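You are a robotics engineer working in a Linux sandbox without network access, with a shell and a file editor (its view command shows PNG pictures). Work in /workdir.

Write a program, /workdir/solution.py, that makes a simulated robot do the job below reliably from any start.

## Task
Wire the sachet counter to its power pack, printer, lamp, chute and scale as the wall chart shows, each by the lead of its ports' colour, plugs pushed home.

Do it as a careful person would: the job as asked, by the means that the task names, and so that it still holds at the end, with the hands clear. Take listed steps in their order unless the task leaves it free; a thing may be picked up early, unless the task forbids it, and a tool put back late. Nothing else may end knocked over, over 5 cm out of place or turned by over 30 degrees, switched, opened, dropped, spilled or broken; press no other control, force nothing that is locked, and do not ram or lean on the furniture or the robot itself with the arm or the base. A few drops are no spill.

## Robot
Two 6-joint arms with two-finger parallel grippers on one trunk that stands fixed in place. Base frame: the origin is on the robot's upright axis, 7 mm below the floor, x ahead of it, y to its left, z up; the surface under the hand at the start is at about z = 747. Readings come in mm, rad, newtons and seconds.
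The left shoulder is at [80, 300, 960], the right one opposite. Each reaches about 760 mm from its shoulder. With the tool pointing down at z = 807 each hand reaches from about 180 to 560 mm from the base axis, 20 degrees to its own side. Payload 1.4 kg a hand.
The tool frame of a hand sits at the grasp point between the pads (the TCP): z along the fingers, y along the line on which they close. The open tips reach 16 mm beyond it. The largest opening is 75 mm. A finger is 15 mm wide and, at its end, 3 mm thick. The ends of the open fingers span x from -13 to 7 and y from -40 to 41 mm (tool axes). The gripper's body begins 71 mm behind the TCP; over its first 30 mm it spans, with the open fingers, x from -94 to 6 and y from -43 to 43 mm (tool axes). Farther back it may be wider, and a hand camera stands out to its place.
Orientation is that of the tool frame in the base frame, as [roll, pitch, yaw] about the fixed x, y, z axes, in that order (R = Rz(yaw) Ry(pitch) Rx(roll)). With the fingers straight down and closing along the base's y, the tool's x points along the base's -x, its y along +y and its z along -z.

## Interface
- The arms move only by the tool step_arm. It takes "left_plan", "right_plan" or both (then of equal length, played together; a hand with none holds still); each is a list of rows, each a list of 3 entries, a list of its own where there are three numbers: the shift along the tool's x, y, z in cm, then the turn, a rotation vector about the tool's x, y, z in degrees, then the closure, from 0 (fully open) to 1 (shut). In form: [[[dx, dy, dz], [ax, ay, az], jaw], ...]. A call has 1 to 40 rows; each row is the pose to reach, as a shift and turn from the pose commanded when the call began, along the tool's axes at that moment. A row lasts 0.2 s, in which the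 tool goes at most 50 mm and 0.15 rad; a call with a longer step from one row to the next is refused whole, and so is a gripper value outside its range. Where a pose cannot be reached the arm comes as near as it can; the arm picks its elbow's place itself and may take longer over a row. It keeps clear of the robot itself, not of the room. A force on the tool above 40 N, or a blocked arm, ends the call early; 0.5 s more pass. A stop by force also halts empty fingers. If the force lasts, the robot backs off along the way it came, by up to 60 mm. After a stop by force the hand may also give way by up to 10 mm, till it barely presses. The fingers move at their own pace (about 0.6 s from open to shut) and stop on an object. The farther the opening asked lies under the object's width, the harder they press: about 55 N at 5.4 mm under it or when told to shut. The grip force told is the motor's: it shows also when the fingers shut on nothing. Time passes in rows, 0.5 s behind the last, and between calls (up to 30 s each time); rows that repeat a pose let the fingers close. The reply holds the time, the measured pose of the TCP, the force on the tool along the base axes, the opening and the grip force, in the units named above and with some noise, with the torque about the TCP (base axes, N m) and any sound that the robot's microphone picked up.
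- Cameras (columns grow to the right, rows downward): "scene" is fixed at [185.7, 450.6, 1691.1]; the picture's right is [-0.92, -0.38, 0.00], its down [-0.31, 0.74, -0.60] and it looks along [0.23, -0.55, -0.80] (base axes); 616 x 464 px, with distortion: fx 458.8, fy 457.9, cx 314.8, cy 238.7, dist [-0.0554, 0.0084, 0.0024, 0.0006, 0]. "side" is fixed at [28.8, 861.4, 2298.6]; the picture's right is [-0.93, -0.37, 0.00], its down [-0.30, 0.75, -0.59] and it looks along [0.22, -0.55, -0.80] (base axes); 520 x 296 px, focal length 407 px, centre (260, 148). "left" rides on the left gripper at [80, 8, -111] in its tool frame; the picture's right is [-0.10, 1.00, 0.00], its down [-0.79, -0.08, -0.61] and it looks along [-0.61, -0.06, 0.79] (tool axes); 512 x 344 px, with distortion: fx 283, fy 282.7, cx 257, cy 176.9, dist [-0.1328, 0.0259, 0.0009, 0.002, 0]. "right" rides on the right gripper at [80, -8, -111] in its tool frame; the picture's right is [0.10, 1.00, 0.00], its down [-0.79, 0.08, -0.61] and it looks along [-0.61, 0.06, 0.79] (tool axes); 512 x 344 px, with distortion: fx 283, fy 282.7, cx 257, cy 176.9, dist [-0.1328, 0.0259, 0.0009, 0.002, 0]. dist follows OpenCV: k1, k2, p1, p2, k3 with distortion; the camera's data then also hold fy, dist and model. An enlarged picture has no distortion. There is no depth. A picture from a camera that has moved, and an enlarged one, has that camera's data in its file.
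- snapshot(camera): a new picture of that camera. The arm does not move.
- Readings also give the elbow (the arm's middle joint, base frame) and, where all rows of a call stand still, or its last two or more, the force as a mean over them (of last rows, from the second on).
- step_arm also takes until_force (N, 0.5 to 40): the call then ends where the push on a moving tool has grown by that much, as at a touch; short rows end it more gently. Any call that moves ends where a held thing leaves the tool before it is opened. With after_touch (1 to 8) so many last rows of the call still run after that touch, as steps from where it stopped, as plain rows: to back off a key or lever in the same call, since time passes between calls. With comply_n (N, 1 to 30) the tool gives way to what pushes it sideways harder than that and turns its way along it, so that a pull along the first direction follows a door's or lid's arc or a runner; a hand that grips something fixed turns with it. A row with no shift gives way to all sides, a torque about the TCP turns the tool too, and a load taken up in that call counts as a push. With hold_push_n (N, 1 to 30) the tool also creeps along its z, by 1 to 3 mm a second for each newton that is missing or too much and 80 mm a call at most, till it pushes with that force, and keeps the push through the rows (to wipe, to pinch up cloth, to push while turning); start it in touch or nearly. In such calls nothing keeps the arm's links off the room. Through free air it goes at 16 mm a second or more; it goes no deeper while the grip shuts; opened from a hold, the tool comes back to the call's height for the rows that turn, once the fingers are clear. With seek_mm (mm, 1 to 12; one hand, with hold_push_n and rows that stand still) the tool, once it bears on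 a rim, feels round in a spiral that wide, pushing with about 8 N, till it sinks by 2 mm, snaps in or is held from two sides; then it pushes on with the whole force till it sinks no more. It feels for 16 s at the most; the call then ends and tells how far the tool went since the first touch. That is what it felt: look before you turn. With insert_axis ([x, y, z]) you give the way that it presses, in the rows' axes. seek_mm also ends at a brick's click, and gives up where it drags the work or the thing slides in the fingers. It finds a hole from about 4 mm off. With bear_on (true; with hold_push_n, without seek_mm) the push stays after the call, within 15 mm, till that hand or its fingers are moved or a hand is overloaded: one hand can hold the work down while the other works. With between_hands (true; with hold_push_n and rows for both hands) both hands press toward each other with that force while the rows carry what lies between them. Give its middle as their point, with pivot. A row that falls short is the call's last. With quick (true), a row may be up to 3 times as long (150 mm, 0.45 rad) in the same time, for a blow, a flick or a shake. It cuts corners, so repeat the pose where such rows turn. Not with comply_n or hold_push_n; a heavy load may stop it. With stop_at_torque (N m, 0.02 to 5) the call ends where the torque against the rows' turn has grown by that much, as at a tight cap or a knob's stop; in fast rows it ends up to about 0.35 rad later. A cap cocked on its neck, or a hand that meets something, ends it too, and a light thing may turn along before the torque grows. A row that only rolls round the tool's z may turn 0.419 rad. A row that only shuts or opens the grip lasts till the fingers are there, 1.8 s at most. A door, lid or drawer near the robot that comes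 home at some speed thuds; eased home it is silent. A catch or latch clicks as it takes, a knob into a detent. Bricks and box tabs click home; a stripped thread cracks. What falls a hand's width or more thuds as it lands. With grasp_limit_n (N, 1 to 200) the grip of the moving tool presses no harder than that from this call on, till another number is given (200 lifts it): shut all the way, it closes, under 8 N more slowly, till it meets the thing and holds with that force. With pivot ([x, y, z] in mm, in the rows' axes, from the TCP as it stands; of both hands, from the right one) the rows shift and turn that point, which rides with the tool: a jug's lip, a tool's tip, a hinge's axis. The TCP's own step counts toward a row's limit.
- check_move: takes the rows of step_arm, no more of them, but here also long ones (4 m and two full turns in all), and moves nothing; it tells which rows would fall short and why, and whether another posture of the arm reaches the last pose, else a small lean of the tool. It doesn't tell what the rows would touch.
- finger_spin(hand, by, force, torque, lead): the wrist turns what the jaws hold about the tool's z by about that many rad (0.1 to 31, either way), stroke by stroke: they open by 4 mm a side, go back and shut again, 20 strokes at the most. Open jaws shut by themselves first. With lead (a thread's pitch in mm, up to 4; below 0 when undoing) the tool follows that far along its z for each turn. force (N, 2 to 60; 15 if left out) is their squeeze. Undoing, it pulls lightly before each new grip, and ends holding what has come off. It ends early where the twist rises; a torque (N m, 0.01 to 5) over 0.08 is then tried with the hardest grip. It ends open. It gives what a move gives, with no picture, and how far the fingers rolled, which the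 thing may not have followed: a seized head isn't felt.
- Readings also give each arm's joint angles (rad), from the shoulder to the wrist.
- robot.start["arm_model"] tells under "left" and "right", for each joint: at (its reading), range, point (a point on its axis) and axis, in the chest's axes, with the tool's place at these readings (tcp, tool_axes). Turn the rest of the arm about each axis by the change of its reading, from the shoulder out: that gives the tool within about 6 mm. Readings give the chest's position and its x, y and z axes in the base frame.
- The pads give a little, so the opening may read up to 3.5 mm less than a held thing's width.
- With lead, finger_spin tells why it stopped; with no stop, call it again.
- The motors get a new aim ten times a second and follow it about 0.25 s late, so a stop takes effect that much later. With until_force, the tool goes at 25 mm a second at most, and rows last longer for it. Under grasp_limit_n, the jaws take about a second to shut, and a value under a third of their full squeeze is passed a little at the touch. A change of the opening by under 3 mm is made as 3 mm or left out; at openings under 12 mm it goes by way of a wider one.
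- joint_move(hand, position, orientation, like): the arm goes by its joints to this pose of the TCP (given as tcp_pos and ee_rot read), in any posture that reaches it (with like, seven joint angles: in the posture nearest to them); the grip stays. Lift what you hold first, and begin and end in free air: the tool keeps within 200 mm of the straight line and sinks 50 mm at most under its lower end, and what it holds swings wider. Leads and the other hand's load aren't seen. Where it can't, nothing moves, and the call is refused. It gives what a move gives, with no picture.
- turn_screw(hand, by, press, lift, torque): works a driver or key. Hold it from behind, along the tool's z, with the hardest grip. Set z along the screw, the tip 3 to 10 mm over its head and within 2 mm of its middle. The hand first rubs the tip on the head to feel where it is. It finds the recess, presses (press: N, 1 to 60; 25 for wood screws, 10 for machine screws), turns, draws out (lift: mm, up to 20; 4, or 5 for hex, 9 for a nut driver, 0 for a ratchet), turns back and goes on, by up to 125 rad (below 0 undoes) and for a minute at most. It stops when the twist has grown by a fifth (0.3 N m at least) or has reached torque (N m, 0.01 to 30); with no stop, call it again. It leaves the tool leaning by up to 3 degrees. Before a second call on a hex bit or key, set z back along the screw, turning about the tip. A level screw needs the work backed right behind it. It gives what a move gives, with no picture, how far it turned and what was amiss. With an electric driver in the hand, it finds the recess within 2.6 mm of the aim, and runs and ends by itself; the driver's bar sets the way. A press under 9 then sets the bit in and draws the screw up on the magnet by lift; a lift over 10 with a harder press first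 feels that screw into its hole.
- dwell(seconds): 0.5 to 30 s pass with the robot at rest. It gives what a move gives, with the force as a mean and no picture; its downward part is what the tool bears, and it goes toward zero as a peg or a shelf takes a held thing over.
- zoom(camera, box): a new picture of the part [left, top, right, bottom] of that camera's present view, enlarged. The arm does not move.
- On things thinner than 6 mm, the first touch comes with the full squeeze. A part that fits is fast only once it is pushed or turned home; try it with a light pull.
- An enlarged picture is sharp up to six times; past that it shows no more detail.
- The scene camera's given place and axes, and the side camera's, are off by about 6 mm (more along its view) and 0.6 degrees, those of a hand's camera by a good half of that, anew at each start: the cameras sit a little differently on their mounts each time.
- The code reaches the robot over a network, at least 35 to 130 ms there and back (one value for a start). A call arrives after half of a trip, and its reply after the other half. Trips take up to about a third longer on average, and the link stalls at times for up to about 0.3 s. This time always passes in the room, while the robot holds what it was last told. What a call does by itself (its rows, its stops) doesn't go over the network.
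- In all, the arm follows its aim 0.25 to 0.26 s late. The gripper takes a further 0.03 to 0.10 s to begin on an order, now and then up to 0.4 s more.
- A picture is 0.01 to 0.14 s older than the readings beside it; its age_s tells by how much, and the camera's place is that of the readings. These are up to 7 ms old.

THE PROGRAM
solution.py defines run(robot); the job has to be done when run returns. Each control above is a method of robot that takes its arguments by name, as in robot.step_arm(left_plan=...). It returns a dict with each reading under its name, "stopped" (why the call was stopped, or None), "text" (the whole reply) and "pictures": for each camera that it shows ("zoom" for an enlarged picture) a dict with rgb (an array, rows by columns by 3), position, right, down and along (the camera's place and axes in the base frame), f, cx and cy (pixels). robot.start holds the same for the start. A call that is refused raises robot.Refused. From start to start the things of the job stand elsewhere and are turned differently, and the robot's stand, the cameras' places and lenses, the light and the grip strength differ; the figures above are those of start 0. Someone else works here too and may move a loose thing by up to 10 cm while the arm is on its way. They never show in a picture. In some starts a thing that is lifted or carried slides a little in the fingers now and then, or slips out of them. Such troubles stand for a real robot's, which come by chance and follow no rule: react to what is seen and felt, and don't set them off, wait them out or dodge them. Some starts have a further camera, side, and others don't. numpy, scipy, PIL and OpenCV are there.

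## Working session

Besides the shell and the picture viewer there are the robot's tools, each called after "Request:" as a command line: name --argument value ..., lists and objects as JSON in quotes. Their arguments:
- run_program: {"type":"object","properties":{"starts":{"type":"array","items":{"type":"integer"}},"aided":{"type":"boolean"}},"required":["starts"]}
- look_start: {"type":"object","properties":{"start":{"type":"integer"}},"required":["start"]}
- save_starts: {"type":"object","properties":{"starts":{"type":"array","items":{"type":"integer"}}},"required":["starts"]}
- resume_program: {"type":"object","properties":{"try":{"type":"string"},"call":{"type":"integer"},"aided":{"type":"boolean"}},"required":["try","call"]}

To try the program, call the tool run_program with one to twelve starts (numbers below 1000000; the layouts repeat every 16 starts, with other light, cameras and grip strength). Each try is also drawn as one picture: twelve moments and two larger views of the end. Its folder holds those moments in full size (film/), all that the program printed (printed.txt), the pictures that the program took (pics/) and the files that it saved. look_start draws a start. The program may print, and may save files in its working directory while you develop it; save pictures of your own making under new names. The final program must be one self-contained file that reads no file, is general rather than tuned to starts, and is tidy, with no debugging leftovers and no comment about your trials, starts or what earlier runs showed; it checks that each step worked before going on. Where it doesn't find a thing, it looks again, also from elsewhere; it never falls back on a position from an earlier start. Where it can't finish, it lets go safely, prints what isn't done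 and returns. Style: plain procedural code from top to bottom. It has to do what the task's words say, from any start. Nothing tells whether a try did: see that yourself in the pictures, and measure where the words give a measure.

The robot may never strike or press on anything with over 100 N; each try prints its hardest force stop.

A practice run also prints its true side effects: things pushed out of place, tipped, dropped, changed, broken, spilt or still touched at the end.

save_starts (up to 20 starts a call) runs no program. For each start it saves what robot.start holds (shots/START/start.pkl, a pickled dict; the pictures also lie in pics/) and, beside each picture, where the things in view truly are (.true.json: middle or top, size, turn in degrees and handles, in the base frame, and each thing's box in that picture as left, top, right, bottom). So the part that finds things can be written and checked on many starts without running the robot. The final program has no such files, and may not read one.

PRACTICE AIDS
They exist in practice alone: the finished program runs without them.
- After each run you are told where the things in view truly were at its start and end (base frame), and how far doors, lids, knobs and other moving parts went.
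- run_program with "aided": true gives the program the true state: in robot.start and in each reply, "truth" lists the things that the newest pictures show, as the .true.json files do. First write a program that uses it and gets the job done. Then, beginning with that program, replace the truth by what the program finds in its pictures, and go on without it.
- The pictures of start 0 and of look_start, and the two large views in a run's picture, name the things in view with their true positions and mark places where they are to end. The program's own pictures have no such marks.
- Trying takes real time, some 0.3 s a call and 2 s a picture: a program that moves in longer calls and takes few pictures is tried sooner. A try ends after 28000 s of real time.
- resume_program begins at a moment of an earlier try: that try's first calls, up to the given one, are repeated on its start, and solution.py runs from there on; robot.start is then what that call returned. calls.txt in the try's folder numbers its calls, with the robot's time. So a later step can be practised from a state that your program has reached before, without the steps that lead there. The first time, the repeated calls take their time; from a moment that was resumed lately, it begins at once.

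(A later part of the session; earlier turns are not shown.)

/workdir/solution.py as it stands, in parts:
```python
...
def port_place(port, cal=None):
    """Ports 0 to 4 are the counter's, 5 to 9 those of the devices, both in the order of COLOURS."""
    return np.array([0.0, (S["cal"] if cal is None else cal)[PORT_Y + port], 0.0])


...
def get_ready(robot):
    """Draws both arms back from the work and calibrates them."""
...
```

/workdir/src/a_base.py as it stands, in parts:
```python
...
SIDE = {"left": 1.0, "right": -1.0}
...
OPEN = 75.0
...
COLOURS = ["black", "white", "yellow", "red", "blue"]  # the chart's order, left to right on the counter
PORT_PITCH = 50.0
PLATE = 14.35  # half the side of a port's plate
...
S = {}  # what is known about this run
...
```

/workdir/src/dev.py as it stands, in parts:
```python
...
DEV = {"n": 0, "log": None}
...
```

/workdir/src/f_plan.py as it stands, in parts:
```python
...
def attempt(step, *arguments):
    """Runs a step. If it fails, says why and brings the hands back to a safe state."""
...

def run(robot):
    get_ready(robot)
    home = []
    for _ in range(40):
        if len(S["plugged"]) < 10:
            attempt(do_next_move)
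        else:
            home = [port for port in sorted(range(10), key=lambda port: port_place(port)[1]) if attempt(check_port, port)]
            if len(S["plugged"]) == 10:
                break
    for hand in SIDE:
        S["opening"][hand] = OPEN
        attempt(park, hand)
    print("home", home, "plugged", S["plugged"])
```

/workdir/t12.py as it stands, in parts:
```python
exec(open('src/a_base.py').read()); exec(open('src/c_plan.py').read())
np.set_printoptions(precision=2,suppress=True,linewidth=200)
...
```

```bash
cd /workdir && cat src/d_see.py; cat lg.sh mont.py sh.py off.py t21.py
```

```text
# ---------------------------------------------------------------- finding the plugs

def lying(x, y, heading, radius=RADIUS):
    """The pose of a plug, or of a piece of cord, that lies on the table."""
    return pose(turn("z", np.radians(heading)), [x, y, TABLE + radius])


def heading_of(plug):
    return bearing(plug[:2, 0])


def seat(port):
    """The pose of a plug that is home in this port."""
    return pose(np.eye(3), port_place(port) - [BODY, 0, 0])


def cord_start(port):
    """Where the cord leaves a plug that is home in this port."""
    return port_place(port) - [2 * BODY + BOOT, 0, 0]


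def ring(x, half_y, half_z, radius):
    angles = np.radians(np.arange(5, 360, 10))
    c, s = np.cos(angles), np.sin(angles)
    return np.c_[0 * c + x, (half_y - radius) * np.sign(c) + radius * c, (half_z - radius) * np.sign(s) + radius * s]


def plug_solids(colour):
    """The body, the boot and the pin of a plug, each as its rear ring followed by its front ring."""
    half, (thin, thick) = WIDTH[colour] / 2, BOOT_RADII
    section = (half, RADIUS, RADIUS if half == RADIUS else CORNER)
    return [np.r_[ring(-BODY, *section), ring(BODY, *section)],
            np.r_[ring(-BODY - BOOT, thin, thin, thin), ring(-BODY, thick, thick, thick)],
            np.r_[ring(BODY, *PIN_SECTION[colour]), ring(BODY + PIN[colour] - 1, *PIN_SECTION[colour])]]


def map_grid():
    x, y = np.meshgrid(np.arange(MAP_CORNER[0], -3), np.arange(MAP_CORNER[1], -MAP_CORNER[1]))
    return np.dstack([x, y, 0 * x + TABLE + 5])


def to_edge(points):
    """How far points lie inside the table's slanting front edge."""
    return S["edge"][2] - np.asarray(points)[..., :2] @ S["edge"][:2]


def top_view(view, grid):
    """A view as seen from above: its log ratio to the bare table nearby, what is seen and what is bare."""
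    pixels, eye = project(view, view["camera"], grid), view["camera"][:3, 3]
    share = (eye[2] + S["cal"][3] - TRUNK_MIDDLE - TRUNK_HALF) / (eye[2] - grid[0, 0, 2])
    past_trunk = apply(bench_in_base(S["cal"]), eye + max(share, 0.0) * (grid - eye))[..., 0] > TRUNK_FRONT + 5
    seen = (sample(view["free"], pixels) > 0.99) & past_trunk & (to_edge(grid) > 6)
    if seen.sum() < 2000:
        raise Trouble("the %s camera does not see the table" % view["hand"])
    shade = np.log(sample(cv2.GaussianBlur(view["image"], (0, 0), 0.7), pixels) + 4)
    shade = (shade - np.median(shade[seen], axis=0)) * seen[..., None]
    grey = shade.mean(2)
    level = cv2.medianBlur(np.uint8(np.clip(128 + 100 * grey, 0, 255)), 61) / 100 - 1.28
    bare = np.uint8(seen & (np.ptp(cv2.blur(shade, (3, 3)), axis=2) < 0.1) & (np.abs(grey - level) < 0.1) & (level > -0.7))
    bare = cv2.morphologyEx(cv2.medianBlur(bare, 3), cv2.MORPH_OPEN, disc(4))
    weight = np.float32(bare * (np.abs(grey - level) < 0.06))
    ground = cv2.GaussianBlur(shade * weight[..., None], (0, 0), 14) / (cv2.GaussianBlur(weight, (0, 0), 14) + 1e-4)[..., None]
    return shade, ground, seen, bare


def find_edge(views):
    """Fits a line to where the bare table ends at the front left."""
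    grid = map_grid()
    _, _, seen, bare = (np.sum(part, axis=0) for part in zip(*[top_view(view, grid) for view in views]))
    left, lines = (grid[..., 1] > 2 * PORT_PITCH) & (seen > 0), []
    for angle in np.radians(np.arange(0, 60, 0.5)):
        normal = np.array([-np.cos(angle), np.sin(angle)])
        votes = np.bincount(np.int32(grid[left][:, :2] @ normal), bare[left] / seen[left] - 0.5)
        step = np.correlate(np.pad(votes, 25), np.repeat([1, -1], 25))
        lines.append((step.max(), *normal, np.argmax(step)))
    S["edge"] = np.array(max(lines)[1:])
    dev_print("edge", max(lines))  # DEV


def raised(points, eye, colour):
    """Moves points of the top view up their lines of sight, to where a plugged cord hangs."""
    ports = [port_place(port)[:2] for port in S["plugged"] if COLOURS[port % 5] == colour]
    true = points
    for _ in range(3 * bool(ports)):
        out = np.clip((cdist(true[:, :2], ports).min(1) - 2 * BODY - BOOT) / HANG[colour], 0, 1)
        true = points + (eye - points) * (-points[:, 2] * (1 - out) ** 3 * (1 + 3 * out) / (eye[2] - points[:, 2]))[:, None]
    return true


def solid_parts(layer, colour):
    """Where a layer clearly shows its lead, without specks of shadow and glints."""
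    mask = cv2.blur(layer, (3, 3)) > (0.55 if colour == "black" else 0.25)
    mask[:, -6:] = False
    _, labels, stats, _ = cv2.connectedComponentsWithStats(np.uint8(mask))
    return mask & (stats[labels, cv2.CC_STAT_AREA] > (90 if colour == "black" else 30))


def make_map(views):
    """For each colour, how much each square mm of the table looks like that lead, and the lead's points."""
    grid, sheets = map_grid(), []
    seated = [apply(seat(port), solid) for port in S["plugged"] for solid in plug_solids(COLOURS[port % 5])[:2]]
    weights = (grid[..., 0] > WEIGHTS[0]) & (grid[..., 1] > port_place(5)[1] + WEIGHTS[1])
    for view in views:
        shade, ground, seen, _ = top_view(view, grid)
        grey = shade.mean(2)
        thin_dark = cv2.morphologyEx(np.where(seen, grey, -3), cv2.MORPH_CLOSE, disc(14)) - grey
        thin_light = grey - cv2.morphologyEx(np.where(seen, grey, 3), cv2.MORPH_OPEN, disc(16))
        r, g, b = rgb = np.moveaxis(shade - ground, -1, 0)
        sheet = {"black": np.minimum(-rgb.max(0), thin_dark + 0.1), "white": np.minimum(rgb.min(0), thin_light),
                 "yellow": np.minimum(r, g) - b, "red": r - np.maximum(g, b), "blue": b - (r + 2 * g) / 3}
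        loose = seen & ~weights & (sample(cover(view, view["camera"], seated, 3), project(view, view["camera"], grid)) == 0)
        for colour in COLOURS:
            full = np.clip(cv2.blur(sheet[colour] * loose, (9, 9))[:, :-9].max(), *CONTRAST[colour])
            sheet[colour] = np.clip(sheet[colour] / full / 0.6 - (0.6 if colour == "black" else 0.4), 0, 1) * loose
        inner = np.minimum(cv2.distanceTransform(np.uint8(seen), cv2.DIST_L2, 3), 30)
        sheet["eye"] = view["camera"][:3, 3]
        sheet["worth"] = inner / np.linalg.norm(grid - sheet["eye"], axis=2) ** 2
        sheets.append(sheet)
    best, layers, clouds = np.max([sheet["worth"] for sheet in sheets], axis=0), {}, {}
    for colour in COLOURS:
        layers[colour] = np.float32(np.max([sheet[colour] * (sheet["worth"] == best) for sheet in sheets], axis=0))
        points = np.concatenate([raised(grid[solid_parts(sheet[colour], colour) & (sheet["worth"] > 0.8 * best)],
                                        sheet["eye"], colour) for sheet in sheets])
        clouds[colour] = np.unique(np.round(points / 2) * 2, axis=0)
    return layers, clouds


def trace(cloud, start, end=None):
    """The middle line of a lead in steps of STEP mm, from start to end, or as far as it is seen."""
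    points = np.r_[[start], np.unique(cloud[:, :2], axis=0), [start if end is None else end]]
    spans = cdist(points, points)
    cost, before = dijkstra(np.where(spans < 200, 0.1 + spans + spans ** 2 / 3, 0), indices=0, return_predecessors=True)
    before, followed = np.maximum(before, 0), np.zeros(len(points))
    for point in np.argsort(cost):
        span = spans[point, before[point]]
        followed[point] = followed[before[point]] + min(span, 10 - span)
    chain = [np.argmax(followed) if end is None else len(points) - 1]
    while chain[0]:
        chain.insert(0, before[chain[0]])
    near = np.exp(-(spans[chain] / 6) ** 2)
    line = near @ points / near.sum(1, keepdims=True)
    run = np.r_[0, np.cumsum(np.linalg.norm(np.diff(line, axis=0), axis=1))]
    return np.array([np.interp(np.arange(0, run[-1] + 1, STEP), run, part) for part in line.T]).T


def cord_at(cloud, place, heading):
    """The pose of the piece of cord nearest to place that points about along heading, or None."""
    for reach in (12, 12, 12):
        points = cloud[np.linalg.norm(cloud[:, :2] - place, axis=1) < reach, :2]
        if len(points) < 8:
            return None
        place = points.mean(0)
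    spreads, axes = np.linalg.eigh(np.cov(points.T))
    if spreads[0] > 2.6 ** 2 or spreads[1] < 5.5 ** 2:
        return None
    return lying(*place, heading + wrap(2 * (bearing(axes[:, 1]) - heading)) / 2, CORD)


def plug_pattern(colour, heading):
    """Weights that add up to 1 over a plug with its cord and bare table around it."""
    x, y = np.meshgrid(np.arange(-36, 37), np.arange(-36, 37))
    along, across, _ = np.moveaxis(np.dstack([x, y, 0 * x]) @ turn("z", np.radians(heading)), -1, 0)
    distance = box_distance(along, across, BODY, WIDTH[colour] / 2, 1)
    body = np.clip(-distance - 0.5, 0, 1)
    around = np.clip(3 - np.abs(distance - 4), 0, 1) * ((along > -BODY) | (np.abs(across) > 6))
    cord = np.clip(2.5 - np.abs(across), 0, 1) * (np.abs(along + BODY + 10) < 9)
    ahead = (np.abs(across) < 9) * (np.abs(along - BODY - 13) < 8)
    return np.float32(0.8 * body / body.sum() + 0.2 * cord / cord.sum() - 0.6 * around / around.sum() - 0.7 * ahead / ahead.sum())


def find_plugs(layers, colour):
    """The plugs of this colour on the map, the clearest first."""
    layer = np.pad(layers[colour], 50)
    bulk, found = cv2.blur(layer, (11, 11)), []
    patterns = [plug_pattern(colour, heading) for heading in range(0, 360, 5)]
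    for _ in range(10):
        row, column = np.unravel_index(np.argmax(bulk), bulk.shape)
        if bulk[row, column] < 0.55:
            break
        part = layer[row - 48:row + 49, column - 48:column + 49]
        scores = np.array([cv2.matchTemplate(part, pattern, cv2.TM_CCORR) for pattern in patterns])
        step, dy, dx = np.unravel_index(np.argmax(scores), scores.shape)
        found.append((scores.max(), lying(*(np.array([column + dx, row + dy]) - 62 + MAP_CORNER), 5 * step)))
        cv2.circle(bulk, (int(column), int(row)), 14, 0, -1)
    plugs = []
    for score, plug in sorted(found, key=lambda entry: -entry[0]):
        if all(np.linalg.norm(plug[:2, 3] - other[:2, 3]) > 16 for other in plugs) and score > 0.5: dev_print("  plug", colour, plug[:2, 3], round(heading_of(plug)), score)  # DEV
        if score > 0.66 and all(np.linalg.norm(plug[:2, 3] - other[:2, 3]) > 26 for other in plugs):
            plugs.append(plug)
    return plugs


def plug_edges(colour, eye):
    """The edges of a plug that show from eye (in the plug's frame), as short pieces."""
    pieces = []
    for part, solid in enumerate(plug_solids(colour)):
        rear, front = np.split(solid, 2)
        facing = np.sum(np.cross(np.roll(rear, -1, 0) - rear, front - rear) * (eye - rear), axis=1) > 0
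        lines = [np.stack([rear, np.roll(rear, -1, 0)], 1)[facing | (eye[0] < rear[0, 0])],
                 np.stack([front, np.roll(front, -1, 0)], 1)[facing | (eye[0] > front[0, 0])],
                 np.stack([rear, front], 1)[facing != np.roll(facing, 1)]]
        for a, b in np.concatenate(lines):
            points = np.linspace(a, b, 2 + int(np.linalg.norm(b - a) / 1.5))
            pieces += [(part, *pair) for pair in zip(points, points[1:])]
    parts, starts, ends = map(np.array, zip(*pieces))
    rays = starts[:, None] + np.arange(1, 45)[:, None] * eye / np.linalg.norm(eye)
    inside = box_distance(rays[..., 1], rays[..., 2], WIDTH[colour] / 2, RADIUS, RADIUS) < 0
    shown = (parts == 0) | ~(inside & (np.abs(rays[..., 0]) < BODY)).any(1)
    return np.stack([starts, ends])[:, shown]


def edge_field(image):
    """The strength and the doubled direction of the edges in a picture, whatever their contrast."""
    dy, dx = np.gradient(cv2.GaussianBlur(np.log(image + 15), (0, 0), 1.6), axis=(0, 1))
    energy = (dx * dx + dy * dy).sum(2)
    scale = cv2.GaussianBlur(energy, (0, 0), 4) + 4 * np.median(energy) + 1e-5
    return np.dstack([(dx * dx - dy * dy).sum(2), 2 * (dx * dy).sum(2)]) / scale[..., None]


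def fit_plug(view, colour, guess, spread):
    """Fits the plug's edges to a view, and tells how well they match.

    spread is how far off the guess may be: roll, pitch and yaw in degrees, then x, y and z,
    all along the plug's own axes.
    """
    spread = np.r_[np.radians(spread[:3]), spread[3:]]
    field, random = edge_field(view["image"]), np.random.default_rng(0)
    trials, plug = 1.3 * random.normal(size=(3000, 6)), guess
    for blur in (0.9, 0.7, 0.5, 0.4, 0.3, 0.2, 0.2, 0.12, 0.12):
        turns = Rotation.from_rotvec(trials[:, :3] * spread[:3]).as_matrix()
        eye = apply(inv(plug), view["camera"][:3, 3])
        edges = plug_edges(colour, eye)[:, None] @ turns.transpose(0, 2, 1) + (trials[:, 3:] * spread[3:])[:, None]
        starts, ends = project(view, inv(guess) @ view["camera"], edges)
        sigma = blur * view["f"] / np.linalg.norm(eye)
        found = sample(cv2.GaussianBlur(field, (0, 0), sigma), (starts + ends) / 2) * np.hypot(1, sigma / 1.5)
        u, v = np.moveaxis(ends - starts, -1, 0)
        length = np.hypot(u, v) + 1e-6
        match = (((v * v - u * u) * found[..., 0] - 2 * u * v * found[..., 1]) / length).sum(1) / length.sum(1)
        order = np.argsort((trials ** 2).sum(1) / 2 - 30 * match)
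        best = trials[order[:40]]
        plug = guess @ nudge(np.eye(4), best[0] * spread)
        trials = np.r_[best, np.repeat(best, 25, 0) + random.normal(size=(1000, 40)) @ (best - best.mean(0)) / 10]
    dev_fit([view], colour, guess, plug, match[order[0]])  # DEV
    return plug, match[order[0]]


#!/bin/bash
# lg.sh run pattern [width]
grep -h "$2" runs/$1/log.txt | sed -e 's/  */ /g' -e 's/\[ /[/g' -e 's/ \]/]/g' -e 's/\(\.[0-9]\)[0-9]\([] ]\)/\1\2/g' | cut -c1-${3:-170}
import sys,cv2,numpy as np,glob,os
def mont(files,out,cols=3,w=512,rot=True,h=None):
    ims=[]
    for f in files:
        im=cv2.imread(f) if isinstance(f,str) else f
        if rot and isinstance(f,str) and im.shape[1]==512: im=im[::-1,::-1]
        hh=h or int(w*346/512)
        s=min(w/im.shape[1],hh/im.shape[0])
        im=cv2.resize(im,None,fx=s,fy=s,interpolation=cv2.INTER_AREA if s<1 else cv2.INTER_CUBIC)
        c=np.zeros((hh,w,3),np.uint8); c[:min(hh,im.shape[0]),:min(w,im.shape[1])]=im[:hh,:w]
        if isinstance(f,str): cv2.putText(c,os.path.basename(f)[:-4],(4,14),0,0.5,(0,255,255),1)
        ims.append(c)
    while len(ims)%cols: ims.append(ims[0]*0)
    cv2.imwrite(out,np.vstack([np.hstack(ims[i:i+cols]) for i in range(0,len(ims),cols)]))
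if __name__=='__main__':
    mont(sys.argv[3:],'v/m.png',int(sys.argv[1]),int(sys.argv[2]))
exec(open('off.py').read())
files=[]
for a in sys.argv[3:]:
    r,rng=a.split(':'); L=shots(r)
    for part in rng.split(','):
        lo,hi=(part.split('-')*2)[:2]
        for s in L:
            if int(lo)<=s[0]<=int(hi):
                im=cv2.imread(s[4])[::-1,::-1].copy(); cv2.putText(im,str(s[0]),(4,22),0,0.8,(0,255,255),2); files.append(im)
mont(files,'v/m.png',int(sys.argv[1]),int(sys.argv[2]))
# offline helpers
import glob,pickle,sys,os
for f in sorted(glob.glob('/workdir/src/[a-g]_*.py'))+['/workdir/src/dev.py']: exec(open(f).read())
from mont import mont
QUIET=[False]
def dev_print(*a):
    if not QUIET[0]: print(*[round(float(x),2) if isinstance(x,(float,np.floating)) else x for x in a])
def dev_save(*a): pass
def unp(path):
    L=[]
    with open(path,'rb') as f:
        try:
            while True: L.append(pickle.load(f))
        except EOFError: pass
    return L
def shots(folder):
    L=unp(f'/workdir/runs/{folder}/shots.pkl'); files=sorted(glob.glob(f'/workdir/runs/{folder}/pics/*_zoom.png'),key=lambda f:int(os.path.basename(f).split('_')[0]))
    return [(*l,f) for l,f in zip(L,files[-len(L):])]
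def load(shot):
    n,hand,pic,st,f=shot
    S.clear(); S['plugged']=[]; S['edge']=np.array([0,0,999.]); S.update(st); pic=dict(pic); pic['rgb']=cv2.imread(f)[:,:,::-1]
    v=make_view(hand,pic); v['n']=n; v['file']=f
    return v
from t20 import *
ims=[]
for folder in sys.argv[1:]:
    for k,sv in enumerate(surveys(folder)):
        views=[load(s) for s in sv]; t=time.time(); QUIET[0]=True; S["tried"]=[]
        if k==0: find_edge(views); plan_spots(); keep={k:S[k] for k in ("edge","spots","handy")}
        S.update(keep); t1=time.time()
        L,C=make_map(views)
        ends=[e for c in COLOURS for e in loose_ends(c,L,C)]; t2=time.time(); QUIET[0]=k>0
        move=next_move(ends,C); QUIET[0]=False; print(folder,k,round(t1-t,1),round(t2-t1,1),round(time.time()-t2,1))
        dev_move(views,C,ends,move)
        if k==0: ims.append(DEV["map"])
cv2.imwrite('v/m.png',cv2.resize(np.vstack(ims)[:,:,::-1],None,fx=0.8,fy=0.8,interpolation=cv2.INTER_AREA))
```

```bash
cd /workdir && python3 - <<'E'
s=open('src/f_plan.py').read()
i=s.index('def run(robot):')
s=s[:i]+'''def run(robot):
    home = []
    try:
        get_ready(robot)
        for _ in range(24):
            if len(S["plugged"]) < 10:
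                attempt(do_next_move)
            else:
                home = [port for port in sorted(range(10), key=lambda port: port_place(port)[1]) if attempt(check_port, port)]
                if len(S["plugged"]) == 10:
                    break
        for hand in SIDE:
            S["opening"][hand] = OPEN
            attempt(park, hand)
    except (Trouble, robot.Refused) as trouble:
        print("Giving up:", trouble)
    for port in sorted(set(range(10)) - set(home)):
        print("Not done: the %s plug is not home in the %s." % (COLOURS[port % 5], DEVICES[port - 5] if port > 4 else "counter"))
    print("%d of 10 plugs are home." % len(home))
    print("plugged", S["plugged"])  # DEV
'''
open('src/f_plan.py','w').write(s)
s=open('src/a_base.py').read()
s=s.replace('''PORT_PITCH = 50.0''','''DEVICES = ["power pack", "printer", "lamp", "chute", "scale"]
PORT_PITCH = 50.0''')
open('src/a_base.py','w').write(s)
E
cat src/[a-f]_*.py src/dev.py > solution.py && python3 -c "import solution"
```

```text
(no output)
```

Request:
run_program --starts '[0,1,2,3]' --aided true

```text
start 0: the program ran to its end; ended at 938 s after 947 calls; force stops 1, the hardest at 40 N; side effects: none; picture: runs/015_start0/film.png
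truly, at the start (base frame, mm): black lead middle [291.0, 24.0, 750.0]; black plug middle [366.0, 216.0, 753.0], turned -2.0 degrees; black plug middle [212.0, -173.0, 753.0], turned 161.0 degrees; white lead middle [375.0, 27.0, 749.0]; white plug middle [389.0, 238.0, 753.0], turned 11.0 degrees; white plug middle [320.0, -181.0, 753.0], turned 169.0 degrees; yellow lead middle [230.0, -98.0, 750.0]; yellow plug middle [181.0, -308.0, 753.0], turned 180.0 degrees; red lead middle [397.0, -138.0, 749.0]; red plug middle [445.0, 74.0, 753.0], turned -13.0 degrees; red plug middle [375.0, -354.0, 753.0], turned -180.0 degrees; blue lead middle [286.0, -120.0, 749.0]; blue plug middle [343.0, 85.0, 753.0], turned -8.0 degrees; blue plug middle [281.0, -327.0, 753.0], turned -162.0 degrees; large check weight middle [531.0, 323.0, 779.0], turned -12.0 degrees; large check weight middle [541.0, 376.0, 779.0], turned -12.0 degrees
truly, at the end (base frame, mm): black lead middle [292.0, 27.0, 750.0]; black plug middle [367.0, 216.0, 753.0], turned -2.0 degrees; black plug middle [207.0, -166.0, 753.0], turned 159.0 degrees; white lead middle [375.0, 27.0, 749.0]; white plug middle [389.0, 238.0, 753.0], turned 11.0 degrees; white plug middle [320.0, -181.0, 753.0], turned 169.0 degrees; yellow lead middle [211.0, -114.0, 749.0]; yellow plug middle [272.0, 96.0, 753.0], turned -15.0 degrees; red lead middle [397.0, -138.0, 749.0]; red plug middle [445.0, 74.0, 753.0], turned -13.0 degrees; red plug middle [375.0, -354.0, 753.0], turned -180.0 degrees; blue lead middle [208.0, -228.0, 753.0]; blue plug middle [315.0, -69.0, 753.0], turned -42.0 degrees; blue plug middle [265.0, -382.0, 753.0], turned -130.0 degrees; large check weight middle [531.0, 323.0, 779.0], turned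 -12.0 degrees; large check weight middle [541.0, 376.0, 779.0], turned -12.0 degrees
Setback: no clear way for the right arm
Setback: no clear way for the right arm
Setback: no clear way for the right arm
Setback: no clear way for the right arm
Setback: no clear way for the right arm
Setback: no clear way for the right arm
Setback: another lead is in the way of the blue one
Setback: no clear way for the right arm
Setback: another lead is in the way of the blue one
Setback: no clear way for the right arm
Setback: no clear way for the right arm
Setback: another lead is in the way of the blue one
Setback: no clear way for the right arm
Setback: no clear way for the right arm
Setback: another lead is in the way of the blue one
Setback: another lead is in the way of the blue one
Setback: the right arm did not get through
Setback: another lead is in the way of the blue one
Not done: the black plug is not home in the counter.
Not done: the white plug is not home in the counter.
Not done: the yellow plug is not home in the counter.
Not done: the red plug is not home in the counter.
Not done: the blue plug is not home in the counter.
Not done: the black plug is not home in the power pack.
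Not done: the white plug is not home in the printer.
Not done: the yellow plug is not home in the lamp.
Not done: the red plug is not home in the chute.
Not done: the blue plug is not home in the scale.
0 of 10 plugs are home.
plugged []

start 1: the program ran to its end; ended at 1001 s after 890 calls; force stops 0; side effects: none; picture: runs/015_start1/film.png
truly, at the start (base frame, mm): black lead middle [346.0, -53.0, 735.0]; black plug middle [353.0, 159.0, 738.0], turned -21.0 degrees; black plug middle [335.0, -267.0, 738.0], turned 167.0 degrees; white lead middle [366.0, -12.0, 737.0]; white plug middle [447.0, 159.0, 738.0], turned -53.0 degrees; white plug middle [399.0, -209.0, 738.0], turned -175.0 degrees; yellow lead middle [226.0, -67.0, 731.0]; yellow plug middle [265.0, 119.0, 738.0], turned -61.0 degrees; yellow plug middle [311.0, -257.0, 738.0], turned -143.0 degrees; red lead middle [455.0, -9.0, 736.0]; red plug middle [497.0, 183.0, 738.0], turned -39.0 degrees; red plug middle [525.0, -208.0, 738.0], turned -155.0 degrees; blue lead middle [490.0, -92.0, 735.0]; blue plug middle [508.0, 125.0, 738.0], turned -5.0 degrees; blue plug middle [472.0, -308.0, 738.0], turned 175.0 degrees; large check weight middle [502.0, 449.0, 764.0], turned 4.0 degrees
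truly, at the end (base frame, mm): black lead middle [339.0, -52.0, 735.0]; black plug middle [342.0, 162.0, 739.0], turned -17.0 degrees; black plug middle [334.0, -267.0, 738.0], turned 173.0 degrees; white lead middle [407.0, 115.0, 751.0]; white plug middle [509.0, 204.0, 772.0], turned -86.0 degrees; white plug middle [519.0, 59.0, 771.0], turned -84.0 degrees; yellow lead middle [226.0, -67.0, 731.0]; yellow plug middle [265.0, 119.0, 738.0], turned -61.0 degrees; yellow plug middle [311.0, -257.0, 738.0], turned -144.0 degrees; red lead middle [381.0, -228.0, 749.0]; red plug middle [391.0, -87.0, 739.0], turned -42.0 degrees; red plug middle [545.0, -247.0, 772.0], turned -86.0 degrees; blue lead middle [449.0, -209.0, 735.0]; blue plug middle [478.0, -3.0, 738.0], turned -17.0 degrees; blue plug middle [541.0, -374.0, 738.0], turned -112.0 degrees; large check weight middle [506.0, 395.0, 764.0], turned 4.0 degrees
Setback: another lead is in the way of the white one
Setback: another lead is in the way of the white one
Setback: another lead is in the way of the white one
Setback: another lead is in the way of the white one
Setback: another lead is in the way of the white one
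Setback: another lead is in the way of the white one
Setback: another lead is in the way of the white one
Setback: another lead is in the way of the white one
Setback: another lead is in the way of the white one
Setback: another lead is in the way of the red one
Setback: another lead is in the way of the red one
Setback: another lead is in the way of the red one
Setback: another lead is in the way of the red one
Setback: another lead is in the way of the red one
Setback: another lead is in the way of the red one
Not done: the black plug is not home in the counter.
Not done: the white plug is not home in the counter.
Not done: the yellow plug is not home in the counter.
Not done: the red plug is not home in the counter.
Not done: the blue plug is not home in the counter.
Not done: the black plug is not home in the power pack.
Not done: the white plug is not home in the printer.
Not done: the yellow plug is not home in the lamp.
Not done: the red plug is not home in the chute.
Not done: the blue plug is not home in the scale.
0 of 10 plugs are home.
plugged [1, 6, 8, 9]

start 2: the program ran to its end; ended at 1089 s after 957 calls; force stops 0; side effects: none; picture: runs/015_start2/film.png
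truly, at the start (base frame, mm): black lead middle [414.0, 50.0, 742.0]; black plug middle [360.0, 251.0, 746.0], turned 32.0 degrees; black plug middle [403.0, -163.0, 746.0], turned 171.0 degrees; white lead middle [454.0, -104.0, 742.0]; white plug middle [450.0, 110.0, 746.0], turned -4.0 degrees; white plug middle [468.0, -317.0, 746.0], turned 178.0 degrees; yellow lead middle [198.0, -87.0, 742.0]; yellow plug middle [252.0, 112.0, 746.0], turned -27.0 degrees; yellow plug middle [266.0, -274.0, 746.0], turned -144.0 degrees; red lead middle [468.0, -16.0, 744.0]; red plug middle [483.0, 201.0, 746.0], turned -1.0 degrees; red plug middle [426.0, -229.0, 746.0], turned 162.0 degrees; blue lead middle [358.0, -74.0, 742.0]; blue plug middle [402.0, 131.0, 746.0], turned -6.0 degrees; blue plug middle [397.0, -270.0, 746.0], turned -147.0 degrees; large check weight middle [490.0, 376.0, 771.0], turned -1.0 degrees
truly, at the end (base frame, mm): black lead middle [373.0, 191.0, 764.0]; black plug middle [479.0, 288.0, 779.0], turned 88.0 degrees; black plug middle [475.0, 90.0, 780.0], turned 86.0 degrees; white lead middle [342.0, 151.0, 753.0]; white plug middle [477.0, 186.0, 780.0], turned -94.0 degrees; white plug middle [356.0, 7.0, 748.0], turned -157.0 degrees; yellow lead middle [198.0, -87.0, 742.0]; yellow plug middle [252.0, 112.0, 746.0], turned -27.0 degrees; yellow plug middle [266.0, -274.0, 746.0], turned -144.0 degrees; red lead middle [405.0, -111.0, 772.0]; red plug middle [474.0, -60.0, 780.0], turned -92.0 degrees; red plug middle [469.0, -267.0, 779.0], turned -90.0 degrees; blue lead middle [259.0, -106.0, 742.0]; blue plug middle [363.0, 44.0, 746.0], turned -56.0 degrees; blue plug middle [334.0, -268.0, 746.0], turned -131.0 degrees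; large check weight middle [490.0, 376.0, 771.0], turned -1.0 degrees
Setback: the black lead has moved
Setback: the black lead has moved
Setback: the black lead has moved
Setback: the black plug is not where it was expected
Setback: another lead is in the way of the white one
Setback: another lead is in the way of the white one
Setback: another lead is in the way of the white one
Not done: the black plug is not home in the counter.
Not done: the white plug is not home in the counter.
Not done: the yellow plug is not home in the counter.
Not done: the red plug is not home in the counter.
Not done: the blue plug is not home in the counter.
Not done: the black plug is not home in the power pack.
Not done: the white plug is not home in the printer.
Not done: the yellow plug is not home in the lamp.
Not done: the red plug is not home in the chute.
Not done: the blue plug is not home in the scale.
0 of 10 plugs are home.
plugged [0, 3, 5, 6, 8]

start 3: the program ran to its end; ended at 888 s after 872 calls; force stops 0; side effects: none; picture: runs/015_start3/film.png
truly, at the start (base frame, mm): black lead middle [333.0, 90.0, 744.0]; black plug middle [360.0, 302.0, 746.0], turned -11.0 degrees; black plug middle [370.0, -116.0, 746.0], turned -155.0 degrees; white lead middle [404.0, -65.0, 742.0]; white plug middle [380.0, 145.0, 746.0], turned 21.0 degrees; white plug middle [372.0, -276.0, 746.0], turned 169.0 degrees; yellow lead middle [260.0, -65.0, 742.0]; yellow plug middle [211.0, 146.0, 746.0], turned 10.0 degrees; yellow plug middle [276.0, -278.0, 746.0], turned 171.0 degrees; red lead middle [433.0, 51.0, 742.0]; red plug middle [424.0, 264.0, 746.0], turned -9.0 degrees; red plug middle [472.0, -161.0, 746.0], turned -173.0 degrees; blue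 lead middle [313.0, -58.0, 742.0]; blue plug middle [299.0, 156.0, 746.0], turned 18.0 degrees; blue plug middle [301.0, -274.0, 746.0], turned 179.0 degrees; large check weight middle [460.0, 400.0, 771.0], turned 2.0 degrees
truly, at the end (base frame, mm): black lead middle [359.0, 194.0, 758.0]; black plug middle [454.0, 312.0, 779.0], turned -88.0 degrees; black plug middle [463.0, 114.0, 779.0], turned -87.0 degrees; white lead middle [299.0, 153.0, 753.0]; white plug middle [274.0, 317.0, 746.0], turned -29.0 degrees; white plug middle [465.0, 65.0, 779.0], turned -88.0 degrees; yellow lead middle [260.0, -65.0, 742.0]; yellow plug middle [211.0, 146.0, 746.0], turned 10.0 degrees; yellow plug middle [276.0, -278.0, 746.0], turned 171.0 degrees; red lead middle [433.0, 51.0, 742.0]; red plug middle [424.0, 264.0, 746.0], turned -9.0 degrees; red plug middle [472.0, -161.0, 746.0], turned -173.0 degrees; blue lead middle [286.0, -48.0, 742.0]; blue plug middle [249.0, 166.0, 746.0], turned 13.0 degrees; blue plug middle [302.0, -265.0, 746.0], turned 179.0 degrees; large check weight middle [460.0, 400.0, 771.0], turned 2.0 degrees
Setback: the black lead has moved
Setback: the black lead has moved
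Setback: another lead is in the way of the white one
Setback: another lead is in the way of the white one
Setback: another lead is in the way of the white one
Setback: another lead is in the way of the white one
Setback: another lead is in the way of the white one
Setback: another lead is in the way of the white one
Setback: another lead is in the way of the white one
Setback: another lead is in the way of the white one
Setback: another lead is in the way of the white one
Setback: another lead is in the way of the white one
Setback: another lead is in the way of the white one
Setback: the fingers do not hold the white lead
Not done: the black plug is not home in the counter.
Not done: the white plug is not home in the counter.
Not done: the yellow plug is not home in the counter.
Not done: the red plug is not home in the counter.
Not done: the blue plug is not home in the counter.
Not done: the black plug is not home in the power pack.
Not done: the white plug is not home in the printer.
Not done: the yellow plug is not home in the lamp.
Not done: the red plug is not home in the chute.
Not done: the blue plug is not home in the scale.
0 of 10 plugs are home.
plugged [0, 1, 5]
```

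```bash
cd /workdir && for s in 0 1; do echo == $s; ./lg.sh 015_start$s "MOVE\|again\|TROUBLE\|shut\|laid\|snap" 150; done
```

```text
== 0
[92.2|102] MOVE right blue 9 behind 0 [array([-120., -300., -60.])] grip [0.7 0. -0.7] 44
[102.4|105] again [0. 3. -4.] 45.33
[109.4|113] shut 16.1 1.62
[111.0|118] TROUBLE no clear way for the right arm
[130.6|142] MOVE right blue 9 behind 0 [array([-128., -306., -65.])] grip [0.7 0. -0.7] 13
[141.4|147] again [0. 4. -4.] 42.15
[148.3|155] shut 16.1 0.46
[149.9|160] TROUBLE no clear way for the right arm
[169.8|184] MOVE right blue 9 behind 0 [array([-130., -305., -65.]), array([-90., -335., -60.])] grip [-0. 0. -1.] 18
[181.1|189] again [-4.9 0. 1.] 50.0
[187.7|195] shut 16.3 -0.02
[193.0|200] laid [-0.0 1.4 -0.0 -1.3 -0.4 1.7] 16.1
[210.2|221] MOVE right blue 9 behind 0 [array([-93., -340., -60.])] grip [0.7 0. -0.7] 4
[220.6|226] again [0. 4. -4.] 47.33
[227.1|234] shut 16.0 0.95
[228.7|239] TROUBLE no clear way for the right arm
[248.3|263] MOVE right blue 9 behind 0 [array([-93., -342., -60.])] grip [0.7 0. -0.7] 18
[258.8|268] again [0. 3. -4.] 49.19
[266.1|277] shut 16.1 0.7
[267.7|282] TROUBLE no clear way for the right arm
[287.4|306] MOVE right blue 9 behind 0 [array([-95., -344., -65.]), array([-130., -410., -80.])] grip [-0. 0. -1.] 22
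[299.2|311] again [0. 0. 1.] 50.0
[304.9|316] shut 16.1 0.85
[310.4|321] laid [0.1 1.1 -0.0 -0.3 -0.0 2.6] 16.1
[326.2|341] MOVE right blue 9 behind 0 [array([-134., -414., -80.])] grip [0.7 0. -0.7] 0
[337.2|346] again [0. 2. -4.] 50.0
[345.0|355] shut 16.0 2.04
[346.6|361] TROUBLE no clear way for the right arm
[366.8|385] MOVE right blue 9 behind 0 [array([-136., -414., -80.])] grip [0.7 0. -0.7] 14
[378.1|390] again [0. 2. -4.] 50.0
[386.1|399] shut 16.0 0.55
[387.6|405] TROUBLE no clear way for the right arm
[408.9|430] MOVE right blue 4 behind 0 [array([-141., 9., 85.])] grip [0.7 0. -0.7] 22
[422.3|436] again [0. 2. 9.] -2.39
[422.3|436] TROUBLE another lead is in the way of the blue one
[439.0|458] MOVE right blue 9 behind 0 [array([-136., -417., -80.])] grip [0.7 0. -0.7] 28
[450.6|463] again [0. 2. -2.] 50.0
[458.4|472] shut 16.0 -0.46
[460.0|478] TROUBLE no clear way for the right arm
[480.2|502] MOVE right blue 4 behind 0 [array([-141., 8., 85.]), array([-130., 40., 80.])] grip [0. 0. -1.] 27
[494.2|508] again [0. 2. 6.] -4.0
[494.2|508] TROUBLE another lead is in the way of the blue one
[510.8|530] MOVE right blue 9 behind 0 [array([-135., -418., -80.]), array([-90., -260., -40.])] grip [0.3 -0. -1.] 28
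[522.8|535] again [0. 1. 4.] 50.0
[528.4|540] shut 16.1 0.71
[534.8|545] laid [-0.7 0.3 -0.4 -0.0 -0.8 2.3] 16.1
[553.2|566] MOVE right blue 9 behind 0 [array([-78., -273., -5.])] grip [0.7 0. -0.7] 3
[563.5|571] again [0. 6. -1.] 18.26
[563.5|576] TROUBLE no clear way for the right arm
[579.6|598] MOVE right blue 9 behind 0 [array([-79., -273., -5.])] grip [0.7 0. -0.7] 18
[589.6|603] again [0. 7. -1.] 18.26
[589.6|608] TROUBLE no clear way for the right arm
[605.8|630] MOVE right blue 4 behind 0 [array([-137., 27., 70.])] grip [0.7 0. -0.7] 27
[619.2|636] again [4.9 2. 10.] -2.8
[619.2|636] TROUBLE another lead is in the way of the blue one
[635.6|658] MOVE right blue 9 behind 0 [array([-78., -274., -5.]), array([-90., -385., -60.])] grip [0.5 0. -0.9] 28
[646.4|663] again [0. 8. 0.] 9.76
[652.9|669] shut 16.1 0.58
[659.9|674] laid [0.3 0.5 -0.2 0.3 -1.2 2.3] 16.0
[674.8|694] MOVE right blue 9 behind 0 [array([-94., -380., -60.])] grip [0.7 0. -0.7] 12
[685.2|699] again [0. 4. -4.] 50.0
[693.7|709] shut 16.0 2.62
[695.2|714] TROUBLE no clear way for the right arm
[714.7|738] MOVE right blue 9 behind 0 [array([-96., -381., -60.])] grip [0.7 0. -0.7] 26
[725.4|743] again [0. 5. -5.] 50.0
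[732.2|751] shut 16.0 0.71
[734.0|756] TROUBLE no clear way for the right arm
[753.6|780] MOVE right blue 9 behind 0 [array([-96., -384., -60.]), array([-130., -335., -60.])] grip [0.5 0. -0.9] 37
[764.9|785] again [0. 4. -5.] 50.0
[772.1|792] shut 16.0 -1.01
[777.6|797] laid [0.1 1.2 -0.0 -0.4 -1.2 2.2] 16.0
[793.2|817] MOVE right blue 4 behind 0 [array([-135., 29., 80.])] grip [0.7 0. -0.7] 37
[806.9|823] again [0. 2. 9.] -1.44
[806.9|823] TROUBLE another lead is in the way of the blue one
[823.5|845] MOVE left blue 4 behind 0 [array([-135., 29., 80.]), array([-130., 115., 80.])] grip [0. 0. -1.] 39
[831.7|848] again [0. 0. 2.] -4.0
[831.7|848] TROUBLE another lead is in the way of the blue one
[848.8|870] MOVE right blue 9 behind 0 [array([-136., -340., -45.]), array([-150., -435., -80.])] grip [0.3 0. -1.] 40
[856.3|873] again [4.9 3. -1.] 50.0
[860.5|877] TROUBLE the right arm did not get through
[877.5|900] MOVE right blue 4 behind 90.0 [array([-159., -57., 69.]), array([-166., -149., 80.])] grip [0. 0. -1.] 44
[891.1|906] again [3.7 3.9 -1.1] 17.75
[896.9|911] shut 2.3 -0.87
[902.9|916] laid [-0.1 0.4 -0.4 0.8 0.2 1.6] 2.1
[917.9|936] MOVE right blue 4 behind 0 [array([-139., -38., 60.])] grip [0.7 0. -0.7] 15
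[929.5|941] again [0. 3. 1.] -2.75
[929.5|941] TROUBLE another lead is in the way of the blue one
== 1
[95.2|98] MOVE right blue 9 behind 0 [array([-90., -314., -100.]), array([-110., -335., -60.])] grip [0. 0.2 -1.] 37
[106.2|101] again [0. 0. 1.] 50.0
[112.4|106] shut 16.3 -0.7
[119.2|111] laid [-0.3 0.0 -0.1 -0.5 -0.4 1.0] 16.0
[135.2|131] MOVE right blue 9 behind 0 [array([-110., -343., -65.])] grip [0.7 0. -0.7] 0
[146.3|136] again [0. 0. -1.] 50.0
[153.8|144] shut 16.0 1.73
[207.6|186] MOVE left white 6 behind 0 [array([-80., 156., 35.])] grip [0.7 0. -0.7] 48
[214.3|189] again [-4.9 4. 3.] -2.77
[214.3|189] TROUBLE another lead is in the way of the white one
[231.6|211] MOVE left white 6 behind 0 [array([-80., 155., 30.])] grip [0.7 0. -0.7] 14
[243.2|216] again [0. 5. 3.] -2.64
[243.2|216] TROUBLE another lead is in the way of the white one
[260.4|238] MOVE left white 6 behind 0 [array([-79., 156., 30.]), array([-90., 190., 40.])] grip [0.3 -0.4 -0.9] 20
[272.0|243] again [0. 4. 0.] 10.67
[279.3|249] shut 17.3 0.73
[285.8|255] laid [-0.5 -1.5 0.4 1.6 0.5 3.7] 15.6
[302.5|275] MOVE left white 6 behind 0 [array([-90., 194., 45.])] grip [0.7 0. -0.7] 8
[313.6|280] again [0. 4. 5.] -2.8
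[313.6|280] TROUBLE another lead is in the way of the white one
[331.1|302] MOVE left white 1 behind 0 [array([-158., -196., -100.])] grip [0.7 0. -0.7] 19
[347.5|308] again [0. -6. -10.] 6.13
[357.3|319] shut 16.0 2.28
[391.2|345] >> ['heard: snap']
[410.5|366] MOVE left white 6 behind 0 [array([-83., 214., 35.])] grip [0.7 0. -0.7] 11
[421.4|371] again [0. 4. 3.] -2.67
[421.4|371] TROUBLE another lead is in the way of the white one
[438.6|393] MOVE left white 6 behind 0 [array([-83., 213., 35.]), array([-110., 265., 60.])] grip [0.5 0. -0.9] 20
[449.9|398] again [0. 5. 4.] -2.85
[449.9|398] TROUBLE another lead is in the way of the white one
[467.6|420] MOVE left white 6 behind 0 [array([-83., 214., 35.])] grip [0.7 0. -0.7] 25
[478.6|425] again [0. 5. 3.] -2.43
[478.6|425] TROUBLE another lead is in the way of the white one
[495.8|447] MOVE left white 6 behind 45.0 [array([-118., 189., 33.]), array([-132., 301., 60.])] grip [0.3 0. -1.] 37
[507.2|452] again [1.6 0.0 0.4] -3.13
[507.2|452] TROUBLE another lead is in the way of the white one
[524.7|474] MOVE left white 6 behind 0 [array([-83., 214., 35.])] grip [0.7 0. -0.7] 39
[536.1|479] again [0. 4. 3.] -2.67
[536.1|479] TROUBLE another lead is in the way of the white one
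[553.3|501] MOVE left white 6 behind 0 [array([-83., 213., 35.]), array([-170., 290., 60.])] grip [0.5 0. -0.9] 43
[564.6|506] again [0. 6. 5.] -2.86
[564.6|506] TROUBLE another lead is in the way of the white one
[582.1|528] MOVE left white 6 behind 60.0 [array([-132., 181., 37.]), array([-156., 101., 40.])] grip [0.3 0. -1.] 50
[593.8|533] again [0.8 0.3 -1.] 21.31
[600.9|539] shut 2.7 1.4
[606.9|544] laid [-0. 0.6 -0.0 -2.1 0.8 1.5] 2.7
[623.6|564] MOVE left white 6 behind 0 [array([-112., 141., 30.])] grip [0.7 0. -0.7] 11
[635.1|569] again [0. 4. 2.] 16.95
[643.5|578] shut 16.0 1.96
[663.1|593] >> ['heard: snap']
[682.7|614] MOVE right red 8 behind 45.0 [array([-62., -188., -53.]), array([-112., -221., -60.])] grip [0.3 -0. -1.] 61
[692.5|618] again [-0.0 1.7 1.7] 3.67
[698.8|623] shut 2.0 2.41
[704.6|628] laid [0.3 0.7 -0.3 -0.5 0.4 0.5] 2.0
[723.7|649] MOVE right red 8 behind 0 [array([-93., -260., -60.])] grip [0.7 0. -0.7] 0
[734.6|654] again [0. 2. -3.] 12.03
[741.4|662] shut 11.6 1.61
[760.3|676] >> ['heard: snap']
[779.6|697] MOVE left red 3 behind 0 [array([-67., 96., 65.]), array([-130., -35., 60.])] grip [-0. -0.2 -1.] 27
[788.9|701] again [0. -1. -2.] -1.67
[788.9|701] TROUBLE another lead is in the way of the red one
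[809.5|724] MOVE right red 3 behind 90.0 [array([-105., 14., 67.]), array([-166., -174., 80.])] grip [0.3 0. -1.] 43
[816.9|727] again [0.7 0.0 0.3] 12.11
[823.1|732] shut 2.4 1.89
[830.4|737] laid [-0.0 0.9 -0.2 0.1 -0.6 0.9] 2.4
[847.5|757] MOVE right red 3 behind 0 [array([-155., -88., 45.])] grip [0.7 0. -0.7] 8
[859.6|763] again [0. 3. 6.] -2.34
[859.6|763] TROUBLE another lead is in the way of the red one
[881.5|789] MOVE right red 3 behind 0 [array([-155., -87., 45.])] grip [0.7 0. -0.7] 22
[894.4|795] again [0. 3. 5.] -2.34
[894.4|795] TROUBLE another lead is in the way of the red one
[911.7|817] MOVE right red 3 behind 0 [array([-155., -87., 45.]), array([-170., -160., 80.])] grip [0. 0. -1.] 27
[924.7|823] again [0. 0. 1.] -4.0
[924.7|823] TROUBLE another lead is in the way of the red one
[942.2|845] MOVE right red 3 behind 0 [array([-155., -86., 45.])] grip [0.7 0. -0.7] 36
[955.3|851] again [0. 3. 4.] -2.34
[955.3|851] TROUBLE another lead is in the way of the red one
[977.3|877] MOVE right red 3 behind 0 [array([-155., -87., 45.]), array([-150., -110., 80.])] grip [0. 0. -1.] 47
[990.9|883] again [0. 0. 2.] -4.0
[990.9|883] TROUBLE another lead is in the way of the red one
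```

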